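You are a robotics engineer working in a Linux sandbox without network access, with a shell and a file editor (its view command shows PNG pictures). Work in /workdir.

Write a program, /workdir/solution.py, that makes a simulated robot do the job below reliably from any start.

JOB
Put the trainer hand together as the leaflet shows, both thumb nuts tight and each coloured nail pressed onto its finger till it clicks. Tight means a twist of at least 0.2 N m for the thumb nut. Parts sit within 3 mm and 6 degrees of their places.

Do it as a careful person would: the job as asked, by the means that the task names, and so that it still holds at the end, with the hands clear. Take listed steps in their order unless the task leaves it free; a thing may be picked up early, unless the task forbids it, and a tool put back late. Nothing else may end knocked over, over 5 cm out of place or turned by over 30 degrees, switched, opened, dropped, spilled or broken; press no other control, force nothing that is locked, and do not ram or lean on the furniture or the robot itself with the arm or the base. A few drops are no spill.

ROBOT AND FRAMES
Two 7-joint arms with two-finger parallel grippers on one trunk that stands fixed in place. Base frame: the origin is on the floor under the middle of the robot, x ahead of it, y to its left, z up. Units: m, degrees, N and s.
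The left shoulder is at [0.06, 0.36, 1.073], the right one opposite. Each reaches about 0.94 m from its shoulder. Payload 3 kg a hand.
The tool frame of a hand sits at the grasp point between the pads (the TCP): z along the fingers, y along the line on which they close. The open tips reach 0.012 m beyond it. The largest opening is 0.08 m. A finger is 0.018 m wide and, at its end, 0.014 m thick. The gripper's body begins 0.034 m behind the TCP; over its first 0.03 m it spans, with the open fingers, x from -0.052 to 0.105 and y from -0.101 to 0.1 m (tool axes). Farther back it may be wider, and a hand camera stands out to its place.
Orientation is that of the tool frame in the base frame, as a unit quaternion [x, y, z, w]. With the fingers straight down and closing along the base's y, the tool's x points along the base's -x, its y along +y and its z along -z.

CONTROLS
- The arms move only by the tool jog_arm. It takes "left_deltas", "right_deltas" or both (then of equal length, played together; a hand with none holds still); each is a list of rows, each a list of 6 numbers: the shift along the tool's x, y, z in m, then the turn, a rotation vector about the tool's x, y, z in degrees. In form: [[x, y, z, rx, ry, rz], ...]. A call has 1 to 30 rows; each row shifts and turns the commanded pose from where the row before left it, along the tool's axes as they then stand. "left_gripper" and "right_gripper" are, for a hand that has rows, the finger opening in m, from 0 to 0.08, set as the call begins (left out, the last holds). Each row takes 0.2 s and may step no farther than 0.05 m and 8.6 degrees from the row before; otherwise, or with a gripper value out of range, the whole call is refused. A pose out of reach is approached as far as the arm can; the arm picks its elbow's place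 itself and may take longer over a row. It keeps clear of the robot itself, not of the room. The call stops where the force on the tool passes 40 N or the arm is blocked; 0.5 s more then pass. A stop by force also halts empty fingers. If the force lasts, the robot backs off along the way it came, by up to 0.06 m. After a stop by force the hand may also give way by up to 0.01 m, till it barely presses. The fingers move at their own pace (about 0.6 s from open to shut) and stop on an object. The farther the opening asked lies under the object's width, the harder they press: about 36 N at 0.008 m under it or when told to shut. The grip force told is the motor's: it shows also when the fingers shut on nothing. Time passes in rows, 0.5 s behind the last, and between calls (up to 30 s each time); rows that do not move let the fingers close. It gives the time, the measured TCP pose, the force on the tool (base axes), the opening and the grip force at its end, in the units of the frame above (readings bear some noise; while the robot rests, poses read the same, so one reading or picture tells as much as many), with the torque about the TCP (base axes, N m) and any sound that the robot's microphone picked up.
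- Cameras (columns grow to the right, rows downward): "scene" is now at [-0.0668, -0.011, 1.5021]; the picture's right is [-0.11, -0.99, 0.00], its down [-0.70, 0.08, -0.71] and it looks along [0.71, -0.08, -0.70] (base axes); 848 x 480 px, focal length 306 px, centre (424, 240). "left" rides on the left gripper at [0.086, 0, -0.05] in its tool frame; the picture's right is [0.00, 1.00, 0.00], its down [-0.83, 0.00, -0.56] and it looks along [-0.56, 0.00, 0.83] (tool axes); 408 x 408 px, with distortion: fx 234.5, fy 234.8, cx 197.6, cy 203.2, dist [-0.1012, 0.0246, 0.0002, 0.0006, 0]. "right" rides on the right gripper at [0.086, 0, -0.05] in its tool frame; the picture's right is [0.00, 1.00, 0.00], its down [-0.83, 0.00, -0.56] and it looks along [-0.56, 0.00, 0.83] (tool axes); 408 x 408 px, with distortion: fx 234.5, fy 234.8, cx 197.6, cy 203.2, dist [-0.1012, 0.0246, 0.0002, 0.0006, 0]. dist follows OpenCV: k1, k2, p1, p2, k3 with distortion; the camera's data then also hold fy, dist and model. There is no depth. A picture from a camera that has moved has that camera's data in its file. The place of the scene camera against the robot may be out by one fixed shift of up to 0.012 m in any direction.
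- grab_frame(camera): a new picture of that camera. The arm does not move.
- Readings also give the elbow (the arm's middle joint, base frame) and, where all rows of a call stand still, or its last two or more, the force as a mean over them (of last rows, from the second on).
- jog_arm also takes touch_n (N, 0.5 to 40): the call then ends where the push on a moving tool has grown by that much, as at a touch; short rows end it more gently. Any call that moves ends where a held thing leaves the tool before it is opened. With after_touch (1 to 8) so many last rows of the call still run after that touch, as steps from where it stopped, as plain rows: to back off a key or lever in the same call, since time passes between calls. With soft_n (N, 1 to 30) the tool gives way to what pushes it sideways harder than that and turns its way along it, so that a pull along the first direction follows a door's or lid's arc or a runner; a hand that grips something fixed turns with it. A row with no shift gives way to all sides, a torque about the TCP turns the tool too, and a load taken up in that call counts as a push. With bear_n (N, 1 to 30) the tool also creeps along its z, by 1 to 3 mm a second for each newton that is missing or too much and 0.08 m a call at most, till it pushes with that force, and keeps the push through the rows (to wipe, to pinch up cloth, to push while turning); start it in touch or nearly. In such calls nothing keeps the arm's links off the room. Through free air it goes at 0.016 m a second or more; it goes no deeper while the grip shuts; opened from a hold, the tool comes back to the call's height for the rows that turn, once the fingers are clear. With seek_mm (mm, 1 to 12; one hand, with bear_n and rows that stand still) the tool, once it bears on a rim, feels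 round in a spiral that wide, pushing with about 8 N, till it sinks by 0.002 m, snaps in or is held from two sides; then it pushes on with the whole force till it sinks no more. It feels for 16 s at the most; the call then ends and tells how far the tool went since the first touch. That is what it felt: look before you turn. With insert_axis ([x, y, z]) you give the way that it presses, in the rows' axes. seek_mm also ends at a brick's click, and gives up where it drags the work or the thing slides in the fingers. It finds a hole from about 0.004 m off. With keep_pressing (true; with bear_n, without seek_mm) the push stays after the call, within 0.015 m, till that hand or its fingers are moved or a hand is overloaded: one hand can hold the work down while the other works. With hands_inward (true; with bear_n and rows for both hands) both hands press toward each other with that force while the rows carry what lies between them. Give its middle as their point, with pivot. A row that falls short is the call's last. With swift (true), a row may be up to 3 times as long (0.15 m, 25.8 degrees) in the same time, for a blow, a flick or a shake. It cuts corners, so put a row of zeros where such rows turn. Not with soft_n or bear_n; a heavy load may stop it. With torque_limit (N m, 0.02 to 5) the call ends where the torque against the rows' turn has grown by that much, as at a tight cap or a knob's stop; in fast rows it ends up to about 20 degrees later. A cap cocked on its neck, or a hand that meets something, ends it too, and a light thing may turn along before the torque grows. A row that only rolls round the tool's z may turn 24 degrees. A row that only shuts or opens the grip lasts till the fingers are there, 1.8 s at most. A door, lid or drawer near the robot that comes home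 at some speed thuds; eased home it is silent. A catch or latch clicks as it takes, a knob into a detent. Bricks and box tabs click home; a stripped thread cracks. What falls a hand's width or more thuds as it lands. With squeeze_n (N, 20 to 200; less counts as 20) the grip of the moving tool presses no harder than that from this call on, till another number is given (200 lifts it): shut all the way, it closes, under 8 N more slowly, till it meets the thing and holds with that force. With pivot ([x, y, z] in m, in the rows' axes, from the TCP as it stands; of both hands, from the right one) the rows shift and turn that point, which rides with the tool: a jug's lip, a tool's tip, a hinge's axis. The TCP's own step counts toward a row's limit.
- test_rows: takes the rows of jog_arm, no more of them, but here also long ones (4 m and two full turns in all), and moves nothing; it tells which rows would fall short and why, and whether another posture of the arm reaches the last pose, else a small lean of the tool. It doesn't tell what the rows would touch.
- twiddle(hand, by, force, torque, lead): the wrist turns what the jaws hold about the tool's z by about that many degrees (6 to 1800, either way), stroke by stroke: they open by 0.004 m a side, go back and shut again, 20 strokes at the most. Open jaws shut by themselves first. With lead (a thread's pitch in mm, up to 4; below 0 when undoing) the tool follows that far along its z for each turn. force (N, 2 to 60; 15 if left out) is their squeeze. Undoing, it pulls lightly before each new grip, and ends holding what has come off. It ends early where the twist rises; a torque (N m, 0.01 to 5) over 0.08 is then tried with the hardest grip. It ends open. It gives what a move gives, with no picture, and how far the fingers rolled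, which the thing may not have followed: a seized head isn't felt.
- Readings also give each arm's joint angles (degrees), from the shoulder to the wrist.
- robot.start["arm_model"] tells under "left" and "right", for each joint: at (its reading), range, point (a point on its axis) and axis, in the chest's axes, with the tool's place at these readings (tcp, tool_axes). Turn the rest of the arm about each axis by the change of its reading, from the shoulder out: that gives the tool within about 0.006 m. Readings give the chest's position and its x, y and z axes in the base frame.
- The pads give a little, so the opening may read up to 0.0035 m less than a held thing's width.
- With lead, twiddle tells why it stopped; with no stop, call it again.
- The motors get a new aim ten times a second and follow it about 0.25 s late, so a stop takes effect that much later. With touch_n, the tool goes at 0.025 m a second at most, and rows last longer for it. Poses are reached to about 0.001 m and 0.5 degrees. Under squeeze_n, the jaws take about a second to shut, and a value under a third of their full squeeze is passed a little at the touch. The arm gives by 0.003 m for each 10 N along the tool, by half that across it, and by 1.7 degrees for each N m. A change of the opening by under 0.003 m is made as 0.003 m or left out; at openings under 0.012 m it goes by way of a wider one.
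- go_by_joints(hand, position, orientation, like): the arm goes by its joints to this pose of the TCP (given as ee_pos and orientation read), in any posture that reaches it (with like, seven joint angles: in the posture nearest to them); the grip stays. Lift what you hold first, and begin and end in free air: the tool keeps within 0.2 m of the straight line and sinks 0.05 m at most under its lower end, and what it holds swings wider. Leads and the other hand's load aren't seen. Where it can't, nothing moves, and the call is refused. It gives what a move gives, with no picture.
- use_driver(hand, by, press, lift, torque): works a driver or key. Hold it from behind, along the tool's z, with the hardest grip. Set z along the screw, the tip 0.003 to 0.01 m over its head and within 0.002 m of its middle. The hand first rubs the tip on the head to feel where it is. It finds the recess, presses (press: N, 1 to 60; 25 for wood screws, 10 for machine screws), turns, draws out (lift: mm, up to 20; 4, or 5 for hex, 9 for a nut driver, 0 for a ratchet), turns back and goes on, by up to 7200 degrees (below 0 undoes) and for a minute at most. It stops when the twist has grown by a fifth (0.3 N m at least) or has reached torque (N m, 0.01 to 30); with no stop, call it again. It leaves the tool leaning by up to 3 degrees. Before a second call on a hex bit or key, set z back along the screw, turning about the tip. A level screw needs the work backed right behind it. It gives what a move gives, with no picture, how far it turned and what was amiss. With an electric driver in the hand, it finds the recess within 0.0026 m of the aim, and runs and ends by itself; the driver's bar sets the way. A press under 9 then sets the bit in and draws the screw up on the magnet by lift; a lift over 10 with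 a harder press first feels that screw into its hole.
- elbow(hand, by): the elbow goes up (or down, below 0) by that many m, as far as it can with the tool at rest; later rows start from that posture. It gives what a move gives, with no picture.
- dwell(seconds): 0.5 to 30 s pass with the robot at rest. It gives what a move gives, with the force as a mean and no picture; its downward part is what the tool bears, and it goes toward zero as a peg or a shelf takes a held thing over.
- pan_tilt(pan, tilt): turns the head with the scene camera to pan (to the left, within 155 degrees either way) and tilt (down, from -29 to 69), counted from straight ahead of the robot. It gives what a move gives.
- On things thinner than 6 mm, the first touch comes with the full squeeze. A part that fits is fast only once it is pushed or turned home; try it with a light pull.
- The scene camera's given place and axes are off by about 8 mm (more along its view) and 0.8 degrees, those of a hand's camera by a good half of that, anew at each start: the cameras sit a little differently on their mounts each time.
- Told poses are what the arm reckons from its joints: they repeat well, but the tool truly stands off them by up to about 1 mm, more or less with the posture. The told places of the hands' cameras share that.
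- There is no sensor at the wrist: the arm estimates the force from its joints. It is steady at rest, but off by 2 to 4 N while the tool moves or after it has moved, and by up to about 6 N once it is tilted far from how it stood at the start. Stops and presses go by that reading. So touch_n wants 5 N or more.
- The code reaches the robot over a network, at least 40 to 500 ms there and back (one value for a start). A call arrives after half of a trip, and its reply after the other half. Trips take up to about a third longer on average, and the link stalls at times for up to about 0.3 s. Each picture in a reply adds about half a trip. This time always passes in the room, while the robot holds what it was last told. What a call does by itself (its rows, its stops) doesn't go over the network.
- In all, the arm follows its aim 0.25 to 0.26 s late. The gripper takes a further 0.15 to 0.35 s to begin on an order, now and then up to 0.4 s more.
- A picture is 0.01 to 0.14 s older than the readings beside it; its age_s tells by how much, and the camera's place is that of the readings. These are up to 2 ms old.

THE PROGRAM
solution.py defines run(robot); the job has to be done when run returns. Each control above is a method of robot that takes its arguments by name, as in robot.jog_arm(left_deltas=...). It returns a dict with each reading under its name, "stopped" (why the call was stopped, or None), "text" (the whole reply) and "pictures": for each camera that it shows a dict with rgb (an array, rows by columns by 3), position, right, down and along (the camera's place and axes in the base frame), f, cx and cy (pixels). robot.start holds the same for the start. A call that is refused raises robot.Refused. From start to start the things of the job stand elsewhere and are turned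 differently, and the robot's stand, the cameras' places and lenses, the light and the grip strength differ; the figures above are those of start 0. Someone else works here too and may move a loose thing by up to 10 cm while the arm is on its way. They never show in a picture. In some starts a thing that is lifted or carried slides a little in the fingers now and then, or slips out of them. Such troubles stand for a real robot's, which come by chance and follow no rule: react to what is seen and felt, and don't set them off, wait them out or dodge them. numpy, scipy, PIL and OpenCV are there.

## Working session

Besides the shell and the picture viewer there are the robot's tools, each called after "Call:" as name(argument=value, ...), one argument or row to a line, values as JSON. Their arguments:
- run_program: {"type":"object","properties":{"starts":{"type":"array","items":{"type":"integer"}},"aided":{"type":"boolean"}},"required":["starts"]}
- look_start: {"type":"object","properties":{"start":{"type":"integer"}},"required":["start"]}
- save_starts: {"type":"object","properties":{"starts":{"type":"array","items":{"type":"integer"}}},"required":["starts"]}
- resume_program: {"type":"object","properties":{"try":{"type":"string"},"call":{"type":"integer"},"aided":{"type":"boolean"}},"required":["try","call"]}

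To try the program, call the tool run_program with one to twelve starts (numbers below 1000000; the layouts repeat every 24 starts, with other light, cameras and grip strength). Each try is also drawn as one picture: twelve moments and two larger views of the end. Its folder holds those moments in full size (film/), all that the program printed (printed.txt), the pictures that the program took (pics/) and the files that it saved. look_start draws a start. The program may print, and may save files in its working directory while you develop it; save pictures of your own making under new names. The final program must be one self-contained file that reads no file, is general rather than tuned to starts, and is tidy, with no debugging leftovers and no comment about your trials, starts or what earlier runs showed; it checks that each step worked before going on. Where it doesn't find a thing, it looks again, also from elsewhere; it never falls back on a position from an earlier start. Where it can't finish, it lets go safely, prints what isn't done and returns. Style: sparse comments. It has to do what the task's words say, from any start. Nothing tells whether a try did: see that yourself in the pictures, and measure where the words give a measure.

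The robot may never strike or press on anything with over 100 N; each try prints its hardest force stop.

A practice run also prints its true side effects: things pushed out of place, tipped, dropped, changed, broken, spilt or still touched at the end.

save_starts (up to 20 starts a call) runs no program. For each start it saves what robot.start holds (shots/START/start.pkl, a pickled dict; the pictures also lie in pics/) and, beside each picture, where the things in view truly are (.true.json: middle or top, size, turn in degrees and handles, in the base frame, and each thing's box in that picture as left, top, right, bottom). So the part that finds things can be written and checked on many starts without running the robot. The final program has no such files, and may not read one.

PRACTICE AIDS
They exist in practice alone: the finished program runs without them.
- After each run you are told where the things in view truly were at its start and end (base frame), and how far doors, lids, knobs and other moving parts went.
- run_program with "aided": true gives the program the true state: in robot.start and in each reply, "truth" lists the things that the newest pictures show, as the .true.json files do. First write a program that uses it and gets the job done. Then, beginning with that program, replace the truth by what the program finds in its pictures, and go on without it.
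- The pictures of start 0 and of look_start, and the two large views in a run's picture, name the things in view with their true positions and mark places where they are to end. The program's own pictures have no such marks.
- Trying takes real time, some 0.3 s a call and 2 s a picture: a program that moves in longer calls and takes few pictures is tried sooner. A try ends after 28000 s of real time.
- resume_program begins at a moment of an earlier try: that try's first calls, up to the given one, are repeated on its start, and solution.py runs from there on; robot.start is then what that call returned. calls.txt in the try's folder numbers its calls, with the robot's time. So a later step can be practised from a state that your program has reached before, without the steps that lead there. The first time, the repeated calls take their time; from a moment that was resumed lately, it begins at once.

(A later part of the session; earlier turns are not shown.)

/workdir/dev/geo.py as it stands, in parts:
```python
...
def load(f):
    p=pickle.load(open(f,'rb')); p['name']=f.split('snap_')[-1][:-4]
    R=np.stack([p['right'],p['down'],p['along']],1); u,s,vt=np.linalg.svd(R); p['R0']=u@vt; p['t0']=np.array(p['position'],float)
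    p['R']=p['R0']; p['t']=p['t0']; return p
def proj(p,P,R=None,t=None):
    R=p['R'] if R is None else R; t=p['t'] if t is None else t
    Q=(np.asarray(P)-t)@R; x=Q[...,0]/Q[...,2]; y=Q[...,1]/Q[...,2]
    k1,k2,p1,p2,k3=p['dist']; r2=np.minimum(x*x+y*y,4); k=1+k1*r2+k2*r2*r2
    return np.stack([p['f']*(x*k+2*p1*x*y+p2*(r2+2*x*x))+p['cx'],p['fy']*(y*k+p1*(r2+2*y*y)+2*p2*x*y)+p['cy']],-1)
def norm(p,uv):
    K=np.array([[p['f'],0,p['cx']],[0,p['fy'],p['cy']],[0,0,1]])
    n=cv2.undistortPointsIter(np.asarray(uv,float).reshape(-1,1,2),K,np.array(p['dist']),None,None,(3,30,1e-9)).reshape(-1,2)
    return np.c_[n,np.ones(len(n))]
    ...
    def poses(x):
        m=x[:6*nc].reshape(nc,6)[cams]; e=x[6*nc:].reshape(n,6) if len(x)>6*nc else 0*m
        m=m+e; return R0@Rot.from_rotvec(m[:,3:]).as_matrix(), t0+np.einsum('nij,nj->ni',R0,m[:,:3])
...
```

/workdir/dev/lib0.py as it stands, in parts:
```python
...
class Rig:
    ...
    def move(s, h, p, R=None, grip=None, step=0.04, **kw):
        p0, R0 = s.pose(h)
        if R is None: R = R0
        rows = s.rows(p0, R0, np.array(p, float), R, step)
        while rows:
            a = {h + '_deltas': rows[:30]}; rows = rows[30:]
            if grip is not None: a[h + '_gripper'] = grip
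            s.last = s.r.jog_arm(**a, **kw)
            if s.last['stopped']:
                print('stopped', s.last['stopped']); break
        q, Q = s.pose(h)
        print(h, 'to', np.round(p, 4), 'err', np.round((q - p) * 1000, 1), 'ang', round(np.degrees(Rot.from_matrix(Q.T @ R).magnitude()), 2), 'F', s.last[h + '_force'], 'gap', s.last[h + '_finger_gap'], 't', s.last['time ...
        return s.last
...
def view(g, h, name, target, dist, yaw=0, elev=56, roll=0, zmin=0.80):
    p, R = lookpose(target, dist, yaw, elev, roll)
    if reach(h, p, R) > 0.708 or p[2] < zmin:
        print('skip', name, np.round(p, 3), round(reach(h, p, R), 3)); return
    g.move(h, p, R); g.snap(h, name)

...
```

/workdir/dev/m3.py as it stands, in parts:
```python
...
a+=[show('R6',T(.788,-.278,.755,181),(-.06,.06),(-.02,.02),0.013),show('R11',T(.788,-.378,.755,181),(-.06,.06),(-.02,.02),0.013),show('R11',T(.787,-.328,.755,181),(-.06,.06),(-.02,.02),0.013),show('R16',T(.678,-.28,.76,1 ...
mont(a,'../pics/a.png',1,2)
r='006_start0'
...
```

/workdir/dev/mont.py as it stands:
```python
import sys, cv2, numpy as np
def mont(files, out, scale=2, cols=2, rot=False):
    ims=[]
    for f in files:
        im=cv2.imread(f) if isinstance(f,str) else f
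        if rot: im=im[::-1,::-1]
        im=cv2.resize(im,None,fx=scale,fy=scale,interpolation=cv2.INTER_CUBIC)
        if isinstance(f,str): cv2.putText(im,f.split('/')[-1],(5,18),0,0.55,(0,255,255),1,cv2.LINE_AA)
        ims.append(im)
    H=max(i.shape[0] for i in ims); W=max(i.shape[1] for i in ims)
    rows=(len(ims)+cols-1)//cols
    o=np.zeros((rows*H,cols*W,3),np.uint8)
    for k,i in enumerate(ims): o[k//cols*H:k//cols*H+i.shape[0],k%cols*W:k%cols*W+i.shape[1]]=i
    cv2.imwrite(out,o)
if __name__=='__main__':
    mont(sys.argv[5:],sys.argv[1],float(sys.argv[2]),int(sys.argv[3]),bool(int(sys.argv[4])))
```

View /workdir/pics/a.png

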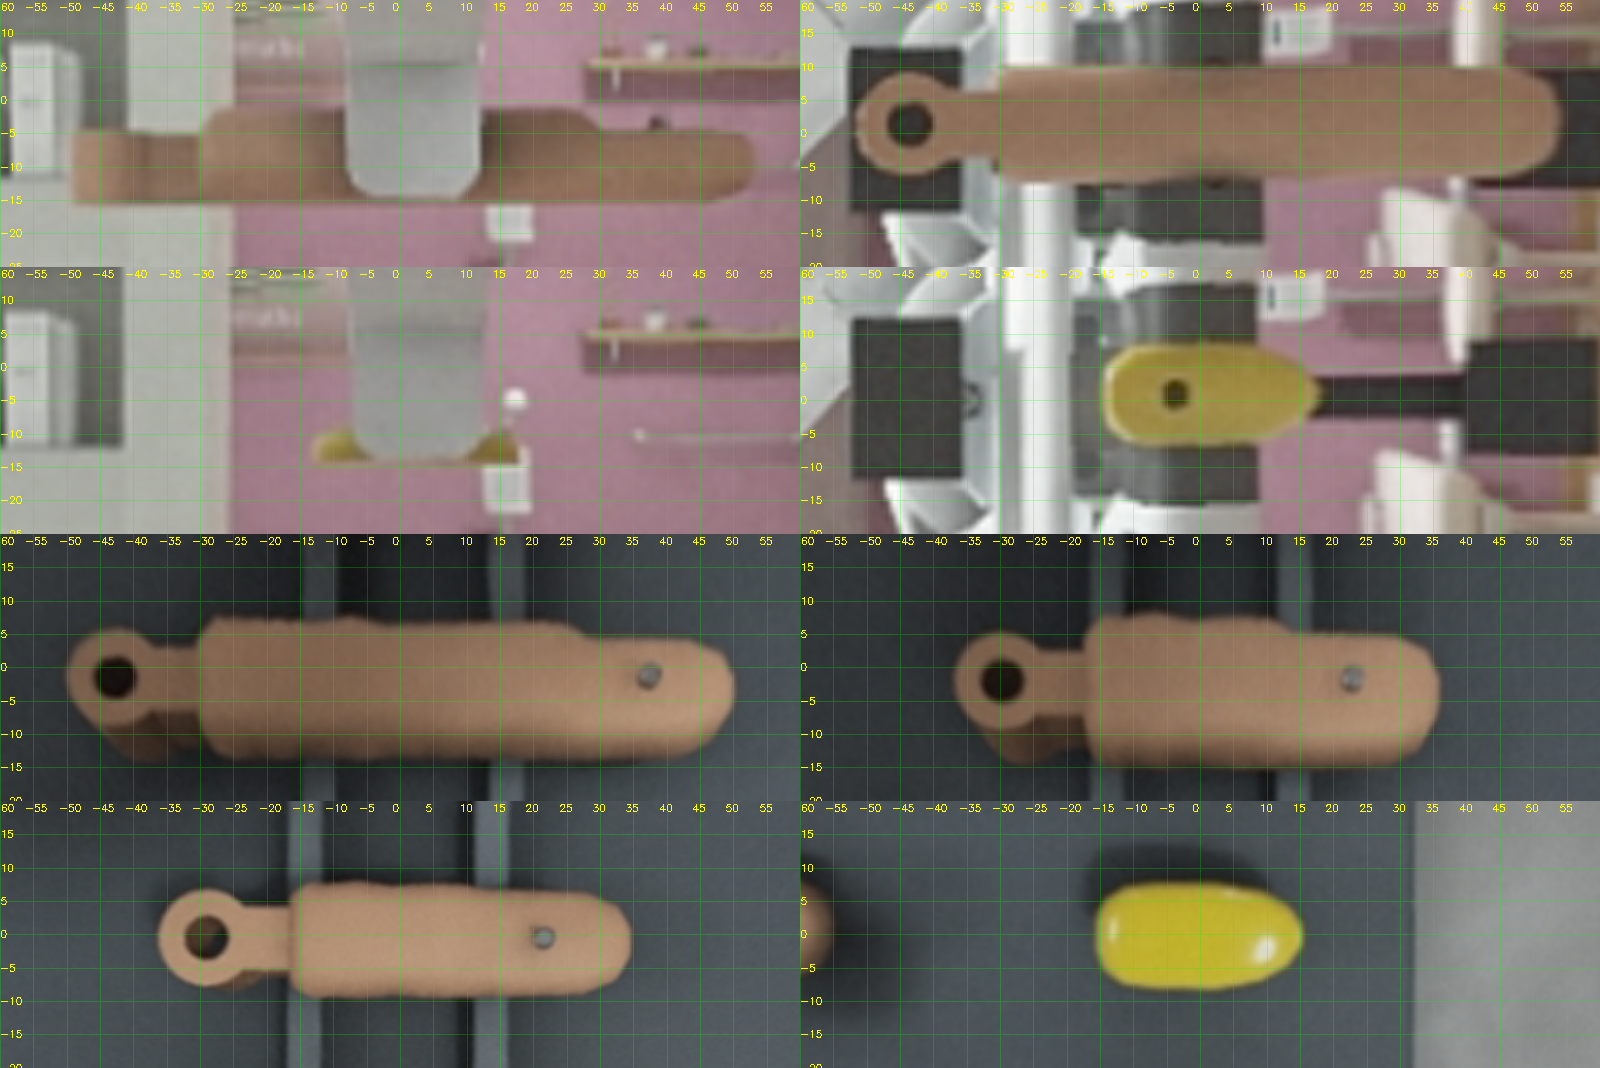

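View /workdir/pics/b.png

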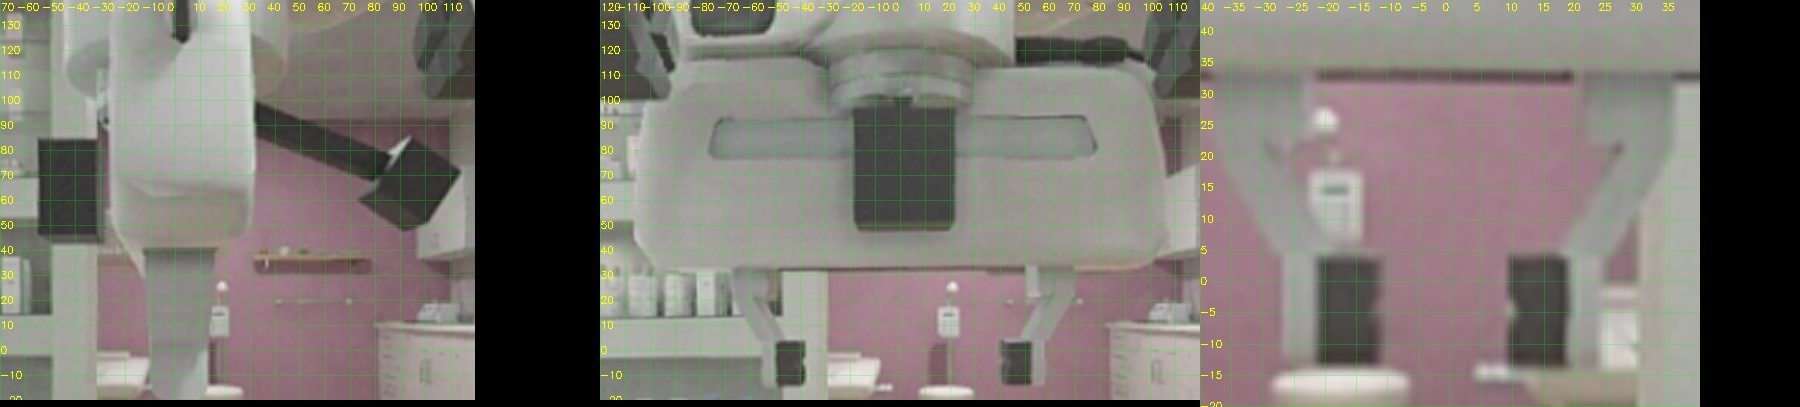

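```bash
cd /workdir/dev; cat > c1.py <<'E'
from geo import *
import collections
S=collections.defaultdict(list)
for s in range(24):
    d=pickle.load(open(f'../shots/{s}/start.pkl','rb'))
    th={}
    for f in glob.glob(f'../shots/{s}/pics/*.true.json'):
        for t in json.load(open(f))['things']: th[(t['name'],tuple(t['centre']))]=t
    for h in ('left','right'):
        p=d['pictures'][h]; p['R']=np.stack([p['right'],p['down'],p['along']],1); p['t']=p['position']
        im=cv2.GaussianBlur(p['rgb'].astype('f4'),(0,0),0.7)+2
        X,Y=np.meshgrid(np.arange(.6,.9,.005),np.arange(-.5,.5,.005)); uv=proj(p,np.stack([X,Y,X*0+.74],-1).reshape(-1,3))
        ok=(uv>0).all(1)&(uv[:,0]<407)&(uv[:,1]<260); c=im[uv[ok,1].astype(int),uv[ok,0].astype(int)]
        if len(c)<500: continue
        c=c[c.sum(1)>np.percentile(c.sum(1),40)]; w=np.exp(np.median(np.log(c/c[:,1:2]),0)); L=np.median(c[:,1])
        S['white'].append([np.log(w[0]),np.log(w[2]),L])
        def add(n,P):
            u,v=np.round(proj(p,np.array(P))).astype(int)
            if 0<=u<408 and 0<=v<400 and not (v>260 and (u<120 or u>280)):
                q=im[v,u]/w; S[n].append([np.log(q[0]/q[1]),np.log(q[2]/q[1]),q.mean()/L])
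        for t in th.values():
            c=np.array(t['centre']); n=t['name']; R=Rot.from_euler('z',t['yaw'],degrees=True).as_matrix()
            if 'base' in n:
                add('base',c+[0,0,-.025]); add('cradle',c+R@[-.008,-.078,-.012])
            elif 'nut' in n: add(n,c+[-.007,0,.007])
            elif 'cuff' in n: add(n,c+R@[0.015,0,.008])
            elif 'nail' in n:
                add(n,c+[0,0,.002])
                if 'purple' in n: add('blue',c+R@[.05,0,.002]); add('board',c+R@[.025,0.03,-.015])
            else: add(n.replace('medium','').replace('long','').replace('short',''),c+[0,0,.005])
for n,a in S.items():
    a=np.array(a); an=np.degrees(np.arctan2(a[:,1],a[:,0])); m=np.hypot(a[:,0],a[:,1]); an=(an+90)%360-90
    f=lambda x,k=2:np.round(np.percentile(x,[3,15,50,85,97]),k)
    print('%-20s'%n,len(a),'ang',f(an,0),'mag',f(m),'L',f(a[:,2]))
print(np.round(np.array(S['white']),2).T)
E
python3 c1.py
```

```text
white                47 ang [-86. -69. -27. 171. 248.] mag [0.01 0.02 0.04 0.07 0.1 ] L [120.33 132.15 145.92 164.65 181.51]
base                 40 ang [168. 185. 228. 258. 263.] mag [0.01 0.01 0.02 0.03 0.04] L [0.98 1.07 1.25 1.41 1.52]
cradle               44 ang [34. 36. 39. 42. 44.] mag [0.08 0.19 0.24 0.26 0.29] L [0.42 0.52 0.61 0.75 0.91]
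hand cushion         24 ang [26. 27. 30. 31. 31.] mag [0.46 0.49 0.53 0.6  0.64] L [0.47 0.52 0.67 0.75 0.8 ]
trainer palm         21 ang [-48. -44. -43. -40. -40.] mag [0.25 0.28 0.29 0.31 0.32] L [0.86 1.   1.12 1.17 1.19]
trainer hand back    15 ang [-45. -44. -42. -41. -41.] mag [0.27 0.28 0.29 0.3  0.3 ] L [1.03 1.09 1.14 1.15 1.2 ]
wrist cuff           23 ang [31. 32. 33. 34. 35.] mag [0.65 0.72 0.75 0.78 0.78] L [0.93 1.08 1.11 1.17 1.21]
trainer  finger      118 ang [-44. -42. -41. -38. -25.] mag [0.09 0.23 0.28 0.3  0.31] L [0.64 0.95 1.1  1.19 1.24]
thumb nut            48 ang [-82. -77. -74. -70. -66.] mag [0.19 0.4  0.69 0.79 1.22] L [0.28 0.36 0.56 0.65 0.77]
trainer thumb        24 ang [-44. -43. -41. -39. -39.] mag [0.25 0.28 0.29 0.31 0.33] L [0.97 1.04 1.1  1.22 1.31]
purple trainer nail  24 ang [60. 61. 63. 67. 69.] mag [0.44 0.52 0.75 0.99 1.02] L [0.46 0.74 0.8  0.96 1.11]
blue                 24 ang [111. 113. 115. 119. 120.] mag [0.43 0.54 0.71 0.87 0.9 ] L [0.4  0.64 0.7  0.81 0.92]
board                24 ang [108. 132. 137. 141. 146.] mag [0.08 0.11 0.12 0.12 0.33] L [0.45 0.56 0.62 0.7  0.74]
red trainer nail     24 ang [ 6.  6.  9. 10. 13.] mag [0.42 0.82 1.13 1.36 1.49] L [0.39 0.54 0.6  0.69 0.75]
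teal trainer nail    36 ang [151. 176. 178. 178. 178.] mag [0.13 0.56 0.87 1.09 1.17] L [0.56 0.68 0.91 0.99 1.07]
yellow trainer nail  31 ang [-87. -86. -85. -84. -56.] mag [0.36 0.57 0.9  1.16 1.27] L [0.55 0.92 1.09 1.2  1.46]
[[ 0.0000e+00 -1.0000e-02  6.0000e-02  5.0000e-02  7.0000e-02  2.0000e-02
   4.0000e-02 -1.0000e-02 -0.0000e+00 -4.0000e-02  2.0000e-02  2.0000e-02
  -1.0000e-02 -1.0000e-02  2.0000e-02  8.0000e-02  0.0000e+00 -3.0000e-02
  -1.0000e-02 -6.0000e-02  0.0000e+00  1.0000e-02  4.0000e-02 -0.0000e+00
  -1.0000e-02 -4.0000e-02 -3.0000e-02  3.0000e-02  2.0000e-02  1.0000e-02
   6.0000e-02  0.0000e+00  5.0000e-02  3.0000e-02  5.0000e-02  2.0000e-02
   4.0000e-02 -6.0000e-02 -1.0000e-02  5.0000e-02 -2.0000e-02  1.0000e-02
   5.0000e-02  2.0000e-02  7.0000e-02  1.0000e-02  5.0000e-02]
 [-3.0000e-02 -1.0000e-02 -3.0000e-02 -6.0000e-02 -3.0000e-02 -1.0000e-02
  -4.0000e-02  0.0000e+00  2.0000e-02  5.0000e-02 -5.0000e-02  0.0000e+00
   2.0000e-02 -3.0000e-02 -4.0000e-02 -8.0000e-02 -3.0000e-02 -1.0000e-02
  -2.0000e-02  3.0000e-02 -2.0000e-02  2.0000e-02 -3.0000e-02  0.0000e+00
  -1.0000e-02  1.0000e-02 -1.0000e-02  1.0000e-02 -4.0000e-02 -4.0000e-02
  -9.0000e-02 -1.0000e-02 -2.0000e-02 -3.0000e-02 -6.0000e-02  1.0000e-02
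  -1.0000e-02  2.0000e-02 -1.0000e-02 -1.0000e-02  1.0000e-02 -3.0000e-02
  -4.0000e-02 -4.0000e-02 -4.0000e-02 -4.0000e-02 -5.0000e-02]
 [ 1.5600e+02  1.1032e+02  1.3446e+02  1.5063e+02  1.7435e+02  1.4530e+02
   1.8011e+02  1.3694e+02  1.8330e+02  1.6374e+02  1.4383e+02  1.3790e+02
   1.4455e+02  1.3173e+02  1.1910e+02  1.4382e+02  1.3043e+02  1.5667e+02
   1.4857e+02  1.6064e+02  1.6433e+02  1.5290e+02  1.4897e+02  1.4849e+02
   1.6754e+02  1.4517e+02  1.4142e+02  1.2837e+02  1.3975e+02  1.4028e+02
   1.2233e+02  1.7116e+02  1.6112e+02  1.7414e+02  1.4592e+02  1.6345e+02
   1.6377e+02  1.8237e+02  1.5373e+02  1.3570e+02  1.2332e+02  1.5202e+02
   1.3219e+02  1.3626e+02  1.5694e+02  1.3967e+02  1.4322e+02]]
```

```bash
mkdir -p /workdir/src; cd /workdir/src; cat > 00_head.py <<'E'
"""Assembles the trainer hand: cushion, palm, fingers, back, cuff, thumb nuts, nails."""
import itertools

import cv2
import numpy as np
from scipy import ndimage
from scipy.spatial import cKDTree
from scipy.spatial.transform import Rotation

MM = 0.001
X, Y, Z = np.eye(3)


# ---------------------------------------------------------------- poses

def pose(at=(0, 0, 0), rot=None):
    T = np.eye(4)
    T[:3, 3] = at
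    if rot is not None:
        T[:3, :3] = rot
    return T


def turn(axis, degrees):
    return pose(rot=Rotation.from_rotvec(np.radians(degrees) * np.asarray(axis, float)).as_matrix())


def inv(T):
    return pose(-T[:3, :3].T @ T[:3, 3], T[:3, :3].T)


def put(T, points):
    return np.asarray(points) @ T[:3, :3].T + T[:3, 3]


def exp(d):
    return pose(d[:3], Rotation.from_rotvec(d[3:]).as_matrix())


def log(T):
    return np.r_[T[:3, 3], Rotation.from_matrix(T[:3, :3]).as_rotvec()]


def apart(A, B):
    """Distance in m and angle in degrees between two poses."""
    d = log(inv(A) @ B)
    return np.linalg.norm(d[:3]), np.degrees(np.linalg.norm(d[3:]))


def unit(v):
    return v / max(np.linalg.norm(v), 1e-12)


def heading(v):
    return np.degrees(np.arctan2(v[1], v[0]))


def wrap(degrees):
    return (degrees + 180) % 360 - 180


def raised(T, dz):
    return pose((0, 0, dz)) @ T


def about(point, T):
    return pose(point) @ T @ pose(-np.asarray(point))


def sigmas(mm, degrees):
    return np.r_[np.ones(3) * np.asarray(mm) * MM, np.radians(np.ones(3) * np.asarray(degrees))]

E
cat > 10_shapes.py <<'E'

# ---------------------------------------------------------------- shapes (unions of convex pieces, sizes in mm)

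def circle(r, at=(0, 0), n=24):
    a = np.arange(n) * 2 * np.pi / n
    return np.c_[at[0] + r * np.cos(a), at[1] + r * np.sin(a)]


def oblong(x0, x1, y0, y1):
    return np.array([[x0, y0], [x1, y0], [x1, y1], [x0, y1]], float)


def prism(outline, z0, z1, corner=0.0, bevel=0.0):
    """A convex counter-clockwise outline, extruded, with rounded corners and bevelled edges."""
    outline = np.asarray(outline, float)
    rings = []
    steps = [(bevel, 0), (0.3 * bevel, 0.3 * bevel), (0, bevel)] if bevel else [(0, 0)]
    for inset, rise in steps:
        ring = outline
        if corner:
            ring = []
            for a, b, c in zip(np.roll(outline, 1, 0), outline, np.roll(outline, -1, 0)):
                m, n = (unit(np.array([e[1], -e[0]])) for e in (b - a, c - b))
                centre = b - corner * (m + n) / (1 + m @ n)
                ring += [centre + (corner - inset) * unit(m + (n - m) * t) for t in np.linspace(0, 1, 5)]
        rings += [np.c_[ring, np.full(len(ring), z)] for z in (z0 + rise, z1 - rise)]
    return np.vstack(rings)


def box(x0, x1, y0, y1, z0, z1):
    return prism(oblong(x0, x1, y0, y1), z0, z1)


class Shape:
    """pieces show the part's colour, extras don't; holes are (x, y, z, radius, facing)."""

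    def __init__(self, colour, pieces, holes=(), extras=()):
        self.colour = colour
        self.pieces = [p * MM for p in pieces]
        self.extras = [p * MM for p in extras]
        self.holes = [(np.array(h[:3]) * MM, h[3] * MM, h[4]) for h in holes]
        self.points = np.vstack(self.pieces)
        self.low, self.high = self.points.min(0), self.points.max(0)
        self.centre = (self.low + self.high) / 2

E
cat > 20_vision.py <<'E'

# ---------------------------------------------------------------- pictures

# Direction (degrees), tolerance, least and greatest strength of (log R/G, log B/G).
COLOURS = {
    'skin': (-41, 19, 0.15, 0.62), 'brass': (-74, 15, 0.33, 9), 'cradle': (41, 22, 0.12, 0.42),
    'plum': (29, 16, 0.30, 9), 'pink': (31, 16, 0.33, 9), 'board': (135, 45, 0.055, 0.3),
    'purple': (63, 15, 0.42, 9), 'blue': (115, 20, 0.40, 9), 'red': (8, 14, 0.50, 9),
    'teal': (178, 24, 0.35, 9), 'yellow': (-84, 13, 0.45, 9)}


def likeness(rgb, colour):
    angle, spread, least, most = COLOURS[colour]
    q = np.log(np.maximum(rgb, 0) + 5)
    u, v = q[..., 0] - q[..., 1], q[..., 2] - q[..., 1]
    strength = np.hypot(u, v)
    off = np.abs(wrap(np.degrees(np.arctan2(v, u)) - angle))
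    terms = [(spread - off) / (0.6 * spread), (strength - least) / (0.6 * least), (most - strength) / (0.3 * most)]
    return np.clip(0.5 + np.min(terms, 0), 0, 1)


def tint(rgb, colour):
    a = np.radians(COLOURS[colour][0])
    return np.cos(a) * (rgb[..., 0] - rgb[..., 1]) + np.sin(a) * (rgb[..., 2] - rgb[..., 1])


def sample(image, uv):
    uv = np.asarray(uv, np.float32)
    flat = uv.reshape(-1, uv.shape[-2], 2)
    out = cv2.remap(image, flat, None, cv2.INTER_LINEAR, borderMode=cv2.BORDER_REPLICATE)
    return out.reshape(uv.shape[:-1] + image.shape[2:])


def jaws(gap):
    """Convex pieces of the two gripper fingers in the tool frame."""
    g = gap / MM / 2
    parts = [box(-9.5, 9.5, g, g + 15, -5, 12.5),
             np.vstack([box(-10, 10, g + 8, g + 16, -5, -5), box(-11, 11, g + 17, g + 26, -22, -22)]),
             box(-11, 11, g + 11, g + 27, -40, -21)]
    return [p * MM * (1, side, 1) for p in parts for side in (1, -1)]


class Eye:
    """What has been learnt about one hand camera."""

    def __init__(self, on_tool):
        self.on_tool = on_tool
        self.mount = np.eye(4)
        self.white = np.ones(3, np.float32)


class View:
    def __init__(self, eye, picture, gap):
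        self.eye, self.gap, self.raw = eye, gap, picture['rgb']
        axes = np.stack([picture[k] for k in ('right', 'down', 'along')], 1)
        self.told = pose(picture['position'], Rotation.from_matrix(axes).as_matrix())
        self.tool = self.told @ inv(eye.on_tool)
        self.focal = np.array([picture['f'], picture.get('fy', picture['f'])])
        self.middle = np.array([picture['cx'], picture['cy']])
        self.dist = np.array(picture.get('dist', np.zeros(5)), float)
        self.size = np.array(self.raw.shape[1::-1])
        self.refresh()

    def refresh(self):
        self.rgb = self.raw.astype(np.float32) / self.eye.white
        self.maps = {}
        hidden = np.zeros(self.raw.shape[:2], np.uint8)
        body = box(-25, 22, -100, 100, -50, -35) * MM
        to_camera = inv(self.eye.on_tool @ self.eye.mount)
        for piece in jaws(self.gap) + [body]:
            cv2.fillPoly(hidden, [self.polygon(put(to_camera, piece))], 1)
        hidden = cv2.dilate(hidden, np.ones((5, 5), np.uint8))
        hidden[:3], hidden[-3:], hidden[:, :3], hidden[:, -3:] = 1, 1, 1, 1
        self.open = 1 - hidden.astype(np.float32)

    @property
    def camera(self):
        return self.told @ self.eye.mount

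    def pixels(self, P):
        p = P[..., :2] / np.maximum(P[..., 2:], 1e-3)
        x, y = p[..., 0], p[..., 1]
        k1, k2, p1, p2, k3 = self.dist
        r = np.minimum(x * x + y * y, 3.0)
        k = 1 + r * (k1 + r * (k2 + r * k3))
        bent = np.stack([x * k + 2 * p1 * x * y + p2 * (r + 2 * x * x),
                         y * k + p1 * (r + 2 * y * y) + 2 * p2 * x * y], -1)
        return np.clip(bent * self.focal + self.middle, -5000, 5000)

    def project(self, points):
        return self.pixels(put(inv(self.camera), points))

    def polygon(self, P, scale=1):
        ring = P[hull(P)]
        t = np.linspace(0, 1, 6, endpoint=False)[:, None]
        dense = ring[:, None] * (1 - t) + np.roll(ring, -1, 0)[:, None] * t
        return np.round(self.pixels(dense.reshape(-1, 3)) * scale).astype(np.int32)

    def on_plane(self, uv, z):
        K = np.array([[self.focal[0], 0, self.middle[0]], [0, self.focal[1], self.middle[1]], [0, 0, 1]])
        n = cv2.undistortPoints(np.asarray(uv, float).reshape(-1, 1, 2), K, self.dist).reshape(-1, 2)
        C = self.camera
        rays = np.c_[n, np.ones(len(n))] @ C[:3, :3].T
        return C[:3, 3] + rays * ((z - C[2, 3]) / np.minimum(rays[:, 2], -1e-3))[:, None]

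    def shows(self, colour):
        if colour not in self.maps:
            self.maps[colour] = likeness(cv2.GaussianBlur(self.rgb, (0, 0), 0.8), colour).astype(np.float32)
        return self.maps[colour]

    def sees(self, points):
        P = put(inv(self.camera), points)
        return (sample(self.open, self.pixels(P)) > 0.9) & (P[..., 2] > 0.02)

    def cover(self, pieces, T):
        mask = np.zeros(self.raw.shape[:2], np.uint8)
        M = inv(self.camera) @ T
        for piece in pieces:
            P = put(M, piece)
            if P[:, 2].min() > 0.02:
                cv2.fillPoly(mask, [self.polygon(P, 8)], 1, shift=3)
        return mask


def hull(P):
    flat = (P[:, :2] / np.maximum(P[:, 2:], 1e-3)).astype(np.float32)
    return cv2.convexHull(flat, returnPoints=False)[:, 0]


def outline(view, shape, M, spacing=2.5):
    """Points of the shape on its silhouette and hole rims, with the direction along the edge."""
    polygons, found = [], []
    for piece in shape.pieces:
        P = put(M, piece)
        if P[:, 2].min() < 0.02:
            continue
        order = hull(P)
        ring = piece[order]
        flat = P[order, :2] / P[order, 2:] * view.focal
        edge = np.roll(flat, -1, 0) - flat
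        length = np.maximum(np.linalg.norm(edge, axis=1), 1e-9)
        start = np.r_[0, np.cumsum(length)]
        s = np.arange(0.5, start[-1], max(spacing, start[-1] / 300))
        i = np.searchsorted(start, s) - 1
        t = ((s - start[i]) / length[i])[:, None]
        along = np.roll(ring, -1, 0) - ring
        normal = np.c_[edge[:, 1], -edge[:, 0]] / length[:, None]
        polygons.append((normal, (normal * flat).sum(1)))
        found.append((ring[i] + t * along[i], along[i], flat[i] + t * edge[i] + 1.2 * normal[i]))
    points, tangents, rims = [np.zeros((0, 3))], [np.zeros((0, 3))], [np.zeros(0, bool)]
    for k, (p, along, outside) in enumerate(found):
        free = np.ones(len(p), bool)
        for j, (normal, offset) in enumerate(polygons):
            if j != k:
                free &= (outside @ normal.T - offset).max(1) > 0
        points.append(p[free])
        tangents.append(along[free])
        rims.append(np.zeros(free.sum(), bool))
    lens = inv(M)[:3, 3]
    for centre, radius, facing in shape.holes:
        if facing * unit(lens - centre)[2] > 0.35 and put(M, centre)[2] > 0.02:
            ring = np.c_[circle(1, n=20), np.zeros(20)]
            points.append(centre + radius * ring)
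            tangents.append(-facing * np.cross(Z, ring))
            rims.append(np.ones(20, bool))
    return np.vstack(points), np.vstack(tangents), np.concatenate(rims)


def edges(view, shape, M, span, blocked=None):
    """Looks across the predicted outline for the real edge; M takes the shape into the camera frame."""
    points, tangents, rim = outline(view, shape, M)
    P = put(M, points)
    uv = view.pixels(P)
    keep = np.zeros(0, bool)
    if len(P):
        keep = sample(view.open if blocked is None else view.open * (1 - blocked), uv) > 0.9
    if not keep.any():
        return None
    points, tangents, rim, P, uv = (a[keep] for a in (points, tangents, rim, P, uv))
    tangents = tangents / np.maximum(np.linalg.norm(tangents, axis=1), 1e-12)[:, None]
    along = view.pixels(P + 1e-5 * tangents @ M[:3, :3].T) - uv
    normal = np.c_[along[:, 1], -along[:, 0]] / np.maximum(np.linalg.norm(along, axis=1), 1e-12)[:, None]
    s = np.arange(-span - 4, span + 4.01, 0.5)
    line = uv[:, None] + s[:, None] * normal[:, None]
    rgb = sample(view.rgb, line)
    like = ndimage.uniform_filter1d(sample(view.shows(shape.colour), line), 3, 1)
    inner, outer = np.roll(like, 5, 1), np.roll(like, -5, 1)
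    light = ndimage.uniform_filter1d(rgb.mean(2), 9, 1) + 15
    slope = -ndimage.gaussian_filter1d(tint(rgb, shape.colour), 1.6, 1, order=1)
    weight = inner * (1 - outer)
    if rim.any():
        slope[rim] = np.linalg.norm(ndimage.gaussian_filter1d(rgb[rim], 1.4, 1, order=1), axis=2)
        weight[rim] = outer[rim] * (np.abs(s) <= 4)
    peak = (slope >= np.roll(slope, 1, 1)) & (slope > np.roll(slope, -1, 1)) & (np.abs(s) <= span)
    peak &= (weight > 0.3) & (slope > np.where(rim, 0.035, 0.008)[:, None] * light)
    peak &= sample(view.open, line) > 0.9
    merit = peak * np.sqrt(np.abs(slope)) * weight / (1 + (s / (0.8 * span)) ** 2)
    k = np.clip(merit.argmax(1), 1, len(s) - 2)
    i = np.arange(len(k))
    a, b, c = slope[i, k - 1], slope[i, k], slope[i, k + 1]
    shift = s[k] + 0.25 * (a - c) / np.minimum(a - 2 * b + c, -1e-9)
    return dict(points=points, normal=normal, rim=rim, hit=merit[i, k] > 0, shift=shift,
                target=uv + shift[:, None] * normal)


def misfit(view, M, seen):
    """Edge distances in pixels, and their derivatives by the shape's pose and by the camera's."""
    hit = seen['hit']
    p, n = seen['points'][hit], seen['normal'][hit]
    P = put(M, p)
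    uv = view.pixels(P)
    g = np.stack([((view.pixels(P + 1e-6 * e) - uv) * n).sum(1) / 1e-6 for e in np.eye(3)], 1)
    local = g @ M[:3, :3]
    return ((uv - seen['target'][hit]) * n).sum(1), np.c_[local, np.cross(p, local)], -np.c_[g, np.cross(P, g)]


def trust(r, rim, scale):
    return np.where(rim, 1.0, 0.35) / (1 + (r / scale) ** 2) ** 2 / 0.6 ** 2


def fit(shape, T, views, sigma, spans=(10, 6, 4, 3, 2), prior=None, held=False, blocked=None):
    """Refines the pose T (in the tool frame if held); sigma ties it to the prior, about the shape's centre."""
    C = pose(shape.centre)
    prior = T if prior is None else prior
    lenses = [inv(v.eye.on_tool @ v.eye.mount if held else v.camera) for v in views]
    blocked = blocked or [None] * len(views)
    lever = np.eye(6)
    lever[:3, 3:] = np.cross(shape.centre, np.eye(3)).T
    seen = []
    for span in spans:
        seen = [(v, L, edges(v, shape, L @ T, span, b)) for v, L, b in zip(views, lenses, blocked)]
        seen = [s for s in seen if s[2] is not None]
        for scale in (span, span / 2, span / 2.5):
            H = np.diag(1 / sigma ** 2)
            g = H @ log(inv(prior @ C) @ T @ C)
            for v, L, e in seen:
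                r, J, _ = misfit(v, L @ T, e)
                J = J @ lever
                w = trust(r, e['rim'][e['hit']], 1.5 * scale)
                H = H + J.T @ (J * w[:, None])
                g = g + J.T @ (w * r)
            T = T @ C @ exp(-np.linalg.solve(H, g)) @ inv(C)
    close = sum((np.abs(misfit(v, L @ T, e)[0]) < 1.3).sum() for v, L, e in seen)
    count = sum(len(e['hit']) for _, _, e in seen)
    return T, close / max(count, 25)

E
cd ../dev; cat > shapes_fit.py <<'E'
import sys
for f in ('00_head','10_shapes','20_vision'): exec(open(f'/workdir/src/{f}.py').read())
import pickle, glob
from mont import mont
def mk_base(q):
    P=[]
    for i in range(5):
        T=pose((q[f'x{i}'],q[f'y{i}'],0))@turn(Z,q[f'a{i}']); w=q['w0'] if i==0 else q['w']; t=q['t']/2
        P+=[put(T,b) for b in (box(-t,t,-w/2,w/2,12,q['h']),box(-t,t,-w/2,-w/2+q['l'],12,q['H']),box(-t,t,w/2-q['l'],w/2,12,q['H']))]
    return Shape('cradle',P)
def plate(q,h):
    return [prism(oblong(-q['w'],q['w'],10,q['top']),0,h,q['c'],q['b']),
      prism([[-q['w'],q['wl']],[q['tx'],q['ty']],[q['lx'],q['f']],[q['rx'],q['f']],[q['sx'],q['sy']],[q['w'],q['wr']]],0,h,q['c'],q['b'])]
def mk_back(q): return Shape('skin',plate(q,q['h']),[(0,0,q['h'],q['r'],1),(0,q['d'],q['h'],q['r'],1)])
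def mk_palm(q):
    H=q['H']
    return Shape('skin',plate(q,q['h'])+[prism(oblong(-q['uw'],q['uw'],10,q['utop']),q['h']-2,H,3,1.5),prism([[-q['uw'],36],[q['ul'],10],[q['ul'],-19],[q['ur'],-19],[q['ur'],-5],[q['uw'],36]],q['h']-2,H,3,1.5)],[(0,0,H,q['r'],1),(0,q['d'],H,q['r'],1)])
def mk_cush(q): return Shape('plum',[prism(oblong(-q['w'],q['w'],q['y0'],q['y1']),0,q['h'],q['c'],q['b'])],[(0,0,q['h'],q['r'],1),(0,q['d'],q['h'],q['r'],1)])
def mk_cuff(q):
    a,b,h,t=q['a'],q['b'],q['h'],q['t']
    return Shape('pink',[box(-a,a,-b,b,h-t,h),box(-a,-a+q['l'],-b,b,0,h),box(a-q['l'],a,-b,b,0,h)],[(0,0,h,q['r'],1),(0,0,h-t,q['r'],-1)])
def mk_nut(q): return Shape('brass',[prism(circle(q['R'],n=32),0,q['h'])],[(0,0,q['h'],q['r'],1),(0,0,0,q['r'],-1)])
def mk_finger(q,L,w):
    e=q['eh']; c=q['b']
    return Shape('skin',[prism(circle(q['R']),0,e),box(0,16,-q['n'],q['n'],0,e),
       prism(oblong(q['x0'],L*0.5,-w,w),0,q['h'],c+.1,c),prism(oblong(20,L-q['st'],-w+q['dw'],w-q['dw']),0,q['h2'],c+.1,c),
       np.vstack([prism(oblong(20,L-q['tl'],-w+q['dw2'],w-q['dw2']),0,q['h3'],c+.1,c),prism(oblong(20,L,-w+q['dw3'],w-q['dw3']),q['z4'],q['h4'],2.6,2.5)])],[(0,0,e,q['r'],1),(0,0,0,q['r'],-1)])
def mk_nail(q):
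    xs=[q['x0'],q['x0']+1,q['x0']+3.5,-3,6,11,15,q['x1']-1.2,q['x1']]; ws=[q[f'w{i}'] for i in range(9)]
    o=np.array([(x,-w) for x,w in zip(xs,ws)]+[(x,w) for x,w in zip(xs,ws)][::-1]); c=np.array([3.5,0])
    return [np.vstack([np.c_[c+(o-c)*k,np.full(len(o),z)] for k,z in ((1,0),(1,q['z1']),(q['k2'],q['z2']),(.35,q['z3']))])]
def views(pk,names=None):
    out=[]
    for n,p in pk.items():
        e=Eye(inv(pose(*p['tool']))@pose(p['t0'],p['R0'])); e.mount=inv(pose(p['t0'],p['R0']))@pose(p['t'],p['R'])
        e.white=np.array([1,1,.98],'f4'); v=View(e,p,0.08); v.name=n; out.append(v)
    return out
def draw(v,items,s=2,box=None):
    im=cv2.resize(v.raw[...,::-1],None,fx=s,fy=s,interpolation=cv2.INTER_CUBIC); im=(255*(im/255.)**.75).astype('u1')
    for sh,T in items:
        M=inv(v.camera)@T; e=edges(v,sh,M,2)
        if e is None: continue
        for p,h in zip(v.pixels(put(M,e['points'])),e['hit']): cv2.circle(im,tuple(np.round((p+.5)*s-.5).astype(int)),1,(0,255,0) if h else (0,0,255),-1)
    return im[::-1,::-1].copy()
def shapefit(mk,q,fixed,inst,V,sig,tight=3.0):
    """inst: list of [T, extra args]"""
    keys=[k for k in q if k not in fixed]; q0=dict(q); n=len(keys); P0=[T for T,_ in inst]
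    for it,span in enumerate((8,5,3,2,2,2,2,2)):
        N=n+6*len(inst); H=np.zeros((N,N)); g=np.zeros(N); allr=[]
        for j,(T,a) in enumerate(inst):
            sh=mk(q,*a); shs=[mk({**q,k:q[k]+0.02},*a) for k in keys]
            for v in V:
                if np.linalg.norm(v.camera[:3,3]-T[:3,3])>0.3: continue
                M=inv(v.camera)@T; e=edges(v,sh,M,span)
                if e is None or e['hit'].sum()<20: continue
                r,J,_=misfit(v,M,e); p=e['points'][e['hit']]; rim=e['rim'][e['hit']]
                Jq=np.zeros((len(r),n))
                # nearest hull edge gives the motion of each outline point
                A=[];B=[];I=[];off=0
                for pc in sh.pieces:
                    Pc=put(M,pc)
                    if Pc[:,2].min()>0.02: o=hull(Pc)+off; I+=list(zip(o,np.roll(o,-1)))
                    off+=len(pc)
                I=np.array(I); a0=sh.points[I[:,0]]; d=sh.points[I[:,1]]-a0
                t=np.clip(((p[:,None]-a0)*d).sum(2)/np.maximum((d*d).sum(1),1e-14),0,1); b=np.linalg.norm(a0+t[...,None]*d-p[:,None],axis=2).argmin(1); t=t[np.arange(len(p)),b][:,None]
                for k,s2 in enumerate(shs):
                    dv=(s2.points-sh.points)/0.02; dp=dv[I[b,0]]*(1-t)+dv[I[b,1]]*t
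                    if rim.any():
                        hc=np.array([h[0] for h in sh.holes]); hi=np.linalg.norm(p[rim][:,None]-hc,axis=2).argmin(1)
                        dp[rim]=[((s2.holes[i][0]-sh.holes[i][0])+(x-hc[i])*(s2.holes[i][1]/sh.holes[i][1]-1))/0.02 for i,x in zip(hi,p[rim])]
                    Jq[:,k]=(J[:,:3]*dp).sum(1)
                F=np.zeros((len(r),N)); F[:,:n]=Jq; F[:,n+6*j:n+6*j+6]=J; w=trust(r,rim,max(1.2,span*.6)); H+=F.T@(F*w[:,None]); g+=F.T@(w*r); allr.append(r)
            s=slice(n+6*j,n+6*j+6); H[s,s]+=np.diag(1/sig**2); g[s]+=log(inv(P0[j])@T)/sig**2
        tt=tight if it>1 else 0.05
        H[:n,:n]+=np.eye(n)/tt**2*(1 if it>1 else 1); g[:n]+=np.array([q[k]-q0[k] for k in keys])/tt**2
        d=-np.linalg.solve(H,g)
        for k,x in zip(keys,d): q[k]+=float(np.clip(x,-1.5,1.5))
        for j in range(len(inst)): inst[j][0]=inst[j][0]@exp(d[n+6*j:n+6*j+6])
    r=np.concatenate(allr); print(mk.__name__,len(r),'mad',round(1.48*np.median(abs(r)),2),{k:round(x,2) for k,x in q.items()})
    for T,a in inst: print('    ',a,T[:3,3].round(4),Rotation.from_matrix(T[:3,:3]).as_euler('xyz',degrees=True).round(2))
    return [(mk(q,*a),T) for T,a in inst]
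def W(x,y,z,yaw,o=(0,0,0)): return pose((x,y,z))@turn(Z,yaw)@pose(np.array(o)*MM)
if __name__=='__main__':
    V=views(pickle.load(open('v5.pkl','rb'))); I=[]
    VL=[v for v in V if v.name[0]=='L']; VR=[v for v in V if v.name[0]=='R']
    q=dict(w=28,w0=31,t=9,h=32,H=40,l=4)
    for i,(x,y,a) in enumerate(((-78,9,-152),(-44,-62,-112),(-8,-78,-97),(30,-66,-85),(65,-42,-66))): q.update({f'x{i}':x-12.5,f'y{i}':y-31,f'a{i}':a})
    I+=shapefit(mk_base,q,[],[[W(.79,-.049,.74,-101,(12.5,31,0)),()]],V,sigmas((.01,.01,1),(.3,.3,.001)))
    pl=dict(w=27,top=72,c=5,b=3,wl=34,tx=-55,ty=4,lx=-38,f=-41,rx=40,sx=42,sy=-4,wr=34,h=9.5,r=3.5,d=56)
    I+=shapefit(mk_back,dict(pl),[],[[W(.878,.308,.755,-90,(6,-16,0)),()]],VL,sigmas(3,(.1,.1,3)))
    I+=shapefit(mk_palm,dict(pl,H=21.5,uw=25,utop=70,ul=-30,ur=39),[],[[W(.878,.207,.755,-90,(6,-16,0)),()]],VL,sigmas(3,(.1,.1,3)))
    I+=shapefit(mk_cush,dict(w=28,y0=-38,y1=72,h=10,c=5,b=2,r=3.5,d=56),[],[[W(.88,.118,.755,-90,(0,-17,0)),()]],VL,sigmas(3,(.1,.1,3)))
    I+=shapefit(mk_cuff,dict(a=30,b=14,h=21,t=4,l=2.5,r=3.5),[],[[W(.715,.314,.7545,169)@turn(Y,8)@pose((0,0,-.0105)),()]],VL,sigmas(3,10))
    I+=shapefit(mk_nut,dict(R=13,h=14,r=3),[],[[W(.724,.145,.748,0),()],[W(.789,.288,.748,0),()]],VL,sigmas(3,.1))
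    q=dict(eh=11,b=4,R=7.2,n=4.7,x0=13,h=15,st=23,dw=.4,h2=14,tl=4,dw2=.9,h3=11,dw3=4.5,z4=2,h4=9.5,r=3.3,L0=95.8,L1=81.8,L2=65.8,L3=67.8,w=8.8,wt=10.4)
    def mk_f(q,i): return mk_finger(q,q[f'L{i}'],q['wt' if i==3 else 'w'])
    I+=shapefit(mk_f,q,[],[[W(.788,-.278,.755,181,(-44.3,0,0)),(0,)],[W(.789,-.428,.755,181,(-37.3,0,0)),(1,)],[W(.787,-.328,.755,181,(-29.3,0,0)),(2,)],[W(.788,-.378,.755,181,(-30.3,0,0)),(3,)]],VR,sigmas(3,(.1,.1,3)))
    q=dict(x0=-10.5,x1=19.5,z1=2,z2=4.5,k2=.8,z3=6,**{f'w{i}':w for i,w in enumerate((2,4.5,6.8,7.8,7.7,6.6,4.8,2.4,.5))})
    def mk_n(q,c): return Shape(c,mk_nail(q))
    I+=shapefit(mk_n,q,['x0'],[[W(.678+.0005*i,-.23-.05*i,.76,181,(-4.5,0,0)),(c,)] for i,c in enumerate(('teal','yellow','purple','blue','red'))],VR,sigmas(3,(.1,.1,3)),1.0)
    pickle.dump([T for _,T in I],open('poses5.pkl','wb'))
    D={v.name:v for v in V}
    mont([draw(D[n],I) for n in ('L4','L12','L21','R14')],'../pics/a.png',1,2)
E
time python3 shapes_fit.py
```

```text
mk_base 2877 mad 0.5 {'w': 24.59, 'w0': 27.57, 't': 9.2, 'h': 31.12, 'H': 38.05, 'l': 2.35, 'x0': -89.64, 'y0': -21.4, 'a0': -149.3, 'x1': -55.63, 'y1': -92.06, 'a1': -110.2, 'x2': -20.21, 'y2': -109.39, 'a2': -97.05, 'x3': 19.02, 'y3': -95.35, 'a3': -82.44, 'x4': 50.3, 'y4': -76.41, 'a4': -68.24}
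     () [ 0.818  -0.0672  0.7421] [-1.00e-01 -2.00e-02 -1.01e+02]
mk_back 1676 mad 0.24 {'w': 26.11, 'top': 73.95, 'c': 7.65, 'b': 3.89, 'wl': 38.11, 'tx': -54.38, 'ty': 4.94, 'lx': -37.94, 'f': -39.58, 'rx': 39.74, 'sx': 42.97, 'sy': -2.27, 'wr': 38.41, 'h': 10.05, 'r': 3.42, 'd': 55.85}
     () [0.8605 0.3023 0.7557] [-8.000e-02 -4.000e-02 -9.009e+01]
mk_palm 1924 mad 0.28 {'w': 26.1, 'top': 75.32, 'c': 8.29, 'b': 2.37, 'wl': 37.69, 'tx': -54.25, 'ty': 5.27, 'lx': -37.97, 'f': -39.78, 'rx': 39.78, 'sx': 42.96, 'sy': -2.22, 'wr': 36.86, 'h': 10.42, 'r': 3.47, 'd': 55.65, 'H': 21.23, 'uw': 25.33, 'utop': 72.87, 'ul': -31.38, 'ur': 39.11}
     () [0.8605 0.2015 0.755 ] [ 3.000e-02  2.000e-02 -9.008e+01]
mk_cush 1367 mad 0.28 {'w': 27.98, 'y0': -36.37, 'y1': 73.64, 'h': 9.06, 'c': 5.73, 'b': 3.37, 'r': 3.48, 'd': 55.65}
     () [0.8603 0.1177 0.7557] [-4.000e-02  6.000e-02 -9.004e+01]
mk_cuff 943 mad 0.41 {'a': 29.77, 'b': 13.95, 'h': 20.75, 't': 4.39, 'l': 2.53, 'r': 3.6}
     () [0.7159 0.3133 0.7445] [1.6000e-01 8.2800e+00 1.6853e+02]
mk_nut 1107 mad 0.4 {'R': 12.82, 'h': 10.18, 'r': 3.19}
     () [0.7234 0.1447 0.7514] [ 0.  0. -0.]
     () [0.7886 0.2875 0.7517] [ 0.01 -0.03  0.  ]
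mk_f 6250 mad 0.55 {'eh': 10.53, 'b': 4.38, 'R': 7.49, 'n': 5.12, 'x0': 11.9, 'h': 13.8, 'st': 22.27, 'dw': 0.06, 'h2': 13.62, 'tl': 3.52, 'dw2': 0.11, 'h3': 10.36, 'dw3': 3.64, 'z4': 1.65, 'h4': 10.36, 'r': 3.2, 'L0': 95.87, 'L1': 81.7, 'L2': 65.77, 'L3': 67.71, 'w': 8.82, 'wt': 10.25}
     (0,) [ 0.8319 -0.2776  0.7546] [-3.0000e-02 -2.0000e-02 -1.7924e+02]
     (1,) [ 0.8261 -0.4276  0.7545] [-3.0000e-02  0.0000e+00 -1.7929e+02]
     (2,) [ 0.816  -0.3277  0.7547] [-1.0000e-02 -3.0000e-02 -1.7922e+02]
     (3,) [ 0.8179 -0.3777  0.7545] [-3.0000e-02  2.0000e-02 -1.7923e+02]
mk_n 1443 mad 0.49 {'x0': -10.5, 'x1': 19.92, 'z1': 2.04, 'z2': 3.04, 'k2': 0.87, 'z3': 4.99, 'w0': 2.67, 'w1': 5.06, 'w2': 6.86, 'w3': 7.49, 'w4': 7.57, 'w5': 7.12, 'w6': 6.0, 'w7': 3.31, 'w8': 0.95}
     ('teal',) [ 0.6826 -0.229   0.7607] [ 1.0000e-02  0.0000e+00 -1.7901e+02]
     ('yellow',) [ 0.6831 -0.2795  0.7611] [-2.0000e-02  1.0000e-02 -1.7998e+02]
     ('purple',) [ 0.6834 -0.3296  0.761 ] [ 1.0000e-02  1.0000e-02 -1.7918e+02]
     ('blue',) [ 0.684  -0.3796  0.7612] [-0.000e+00 -1.000e-02 -1.791e+02]
     ('red',) [ 0.6853 -0.4299  0.7602] [   0.     -0.   -179.06]
real	0m11.091s
user	0m10.501s
sys	0m0.650s
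```

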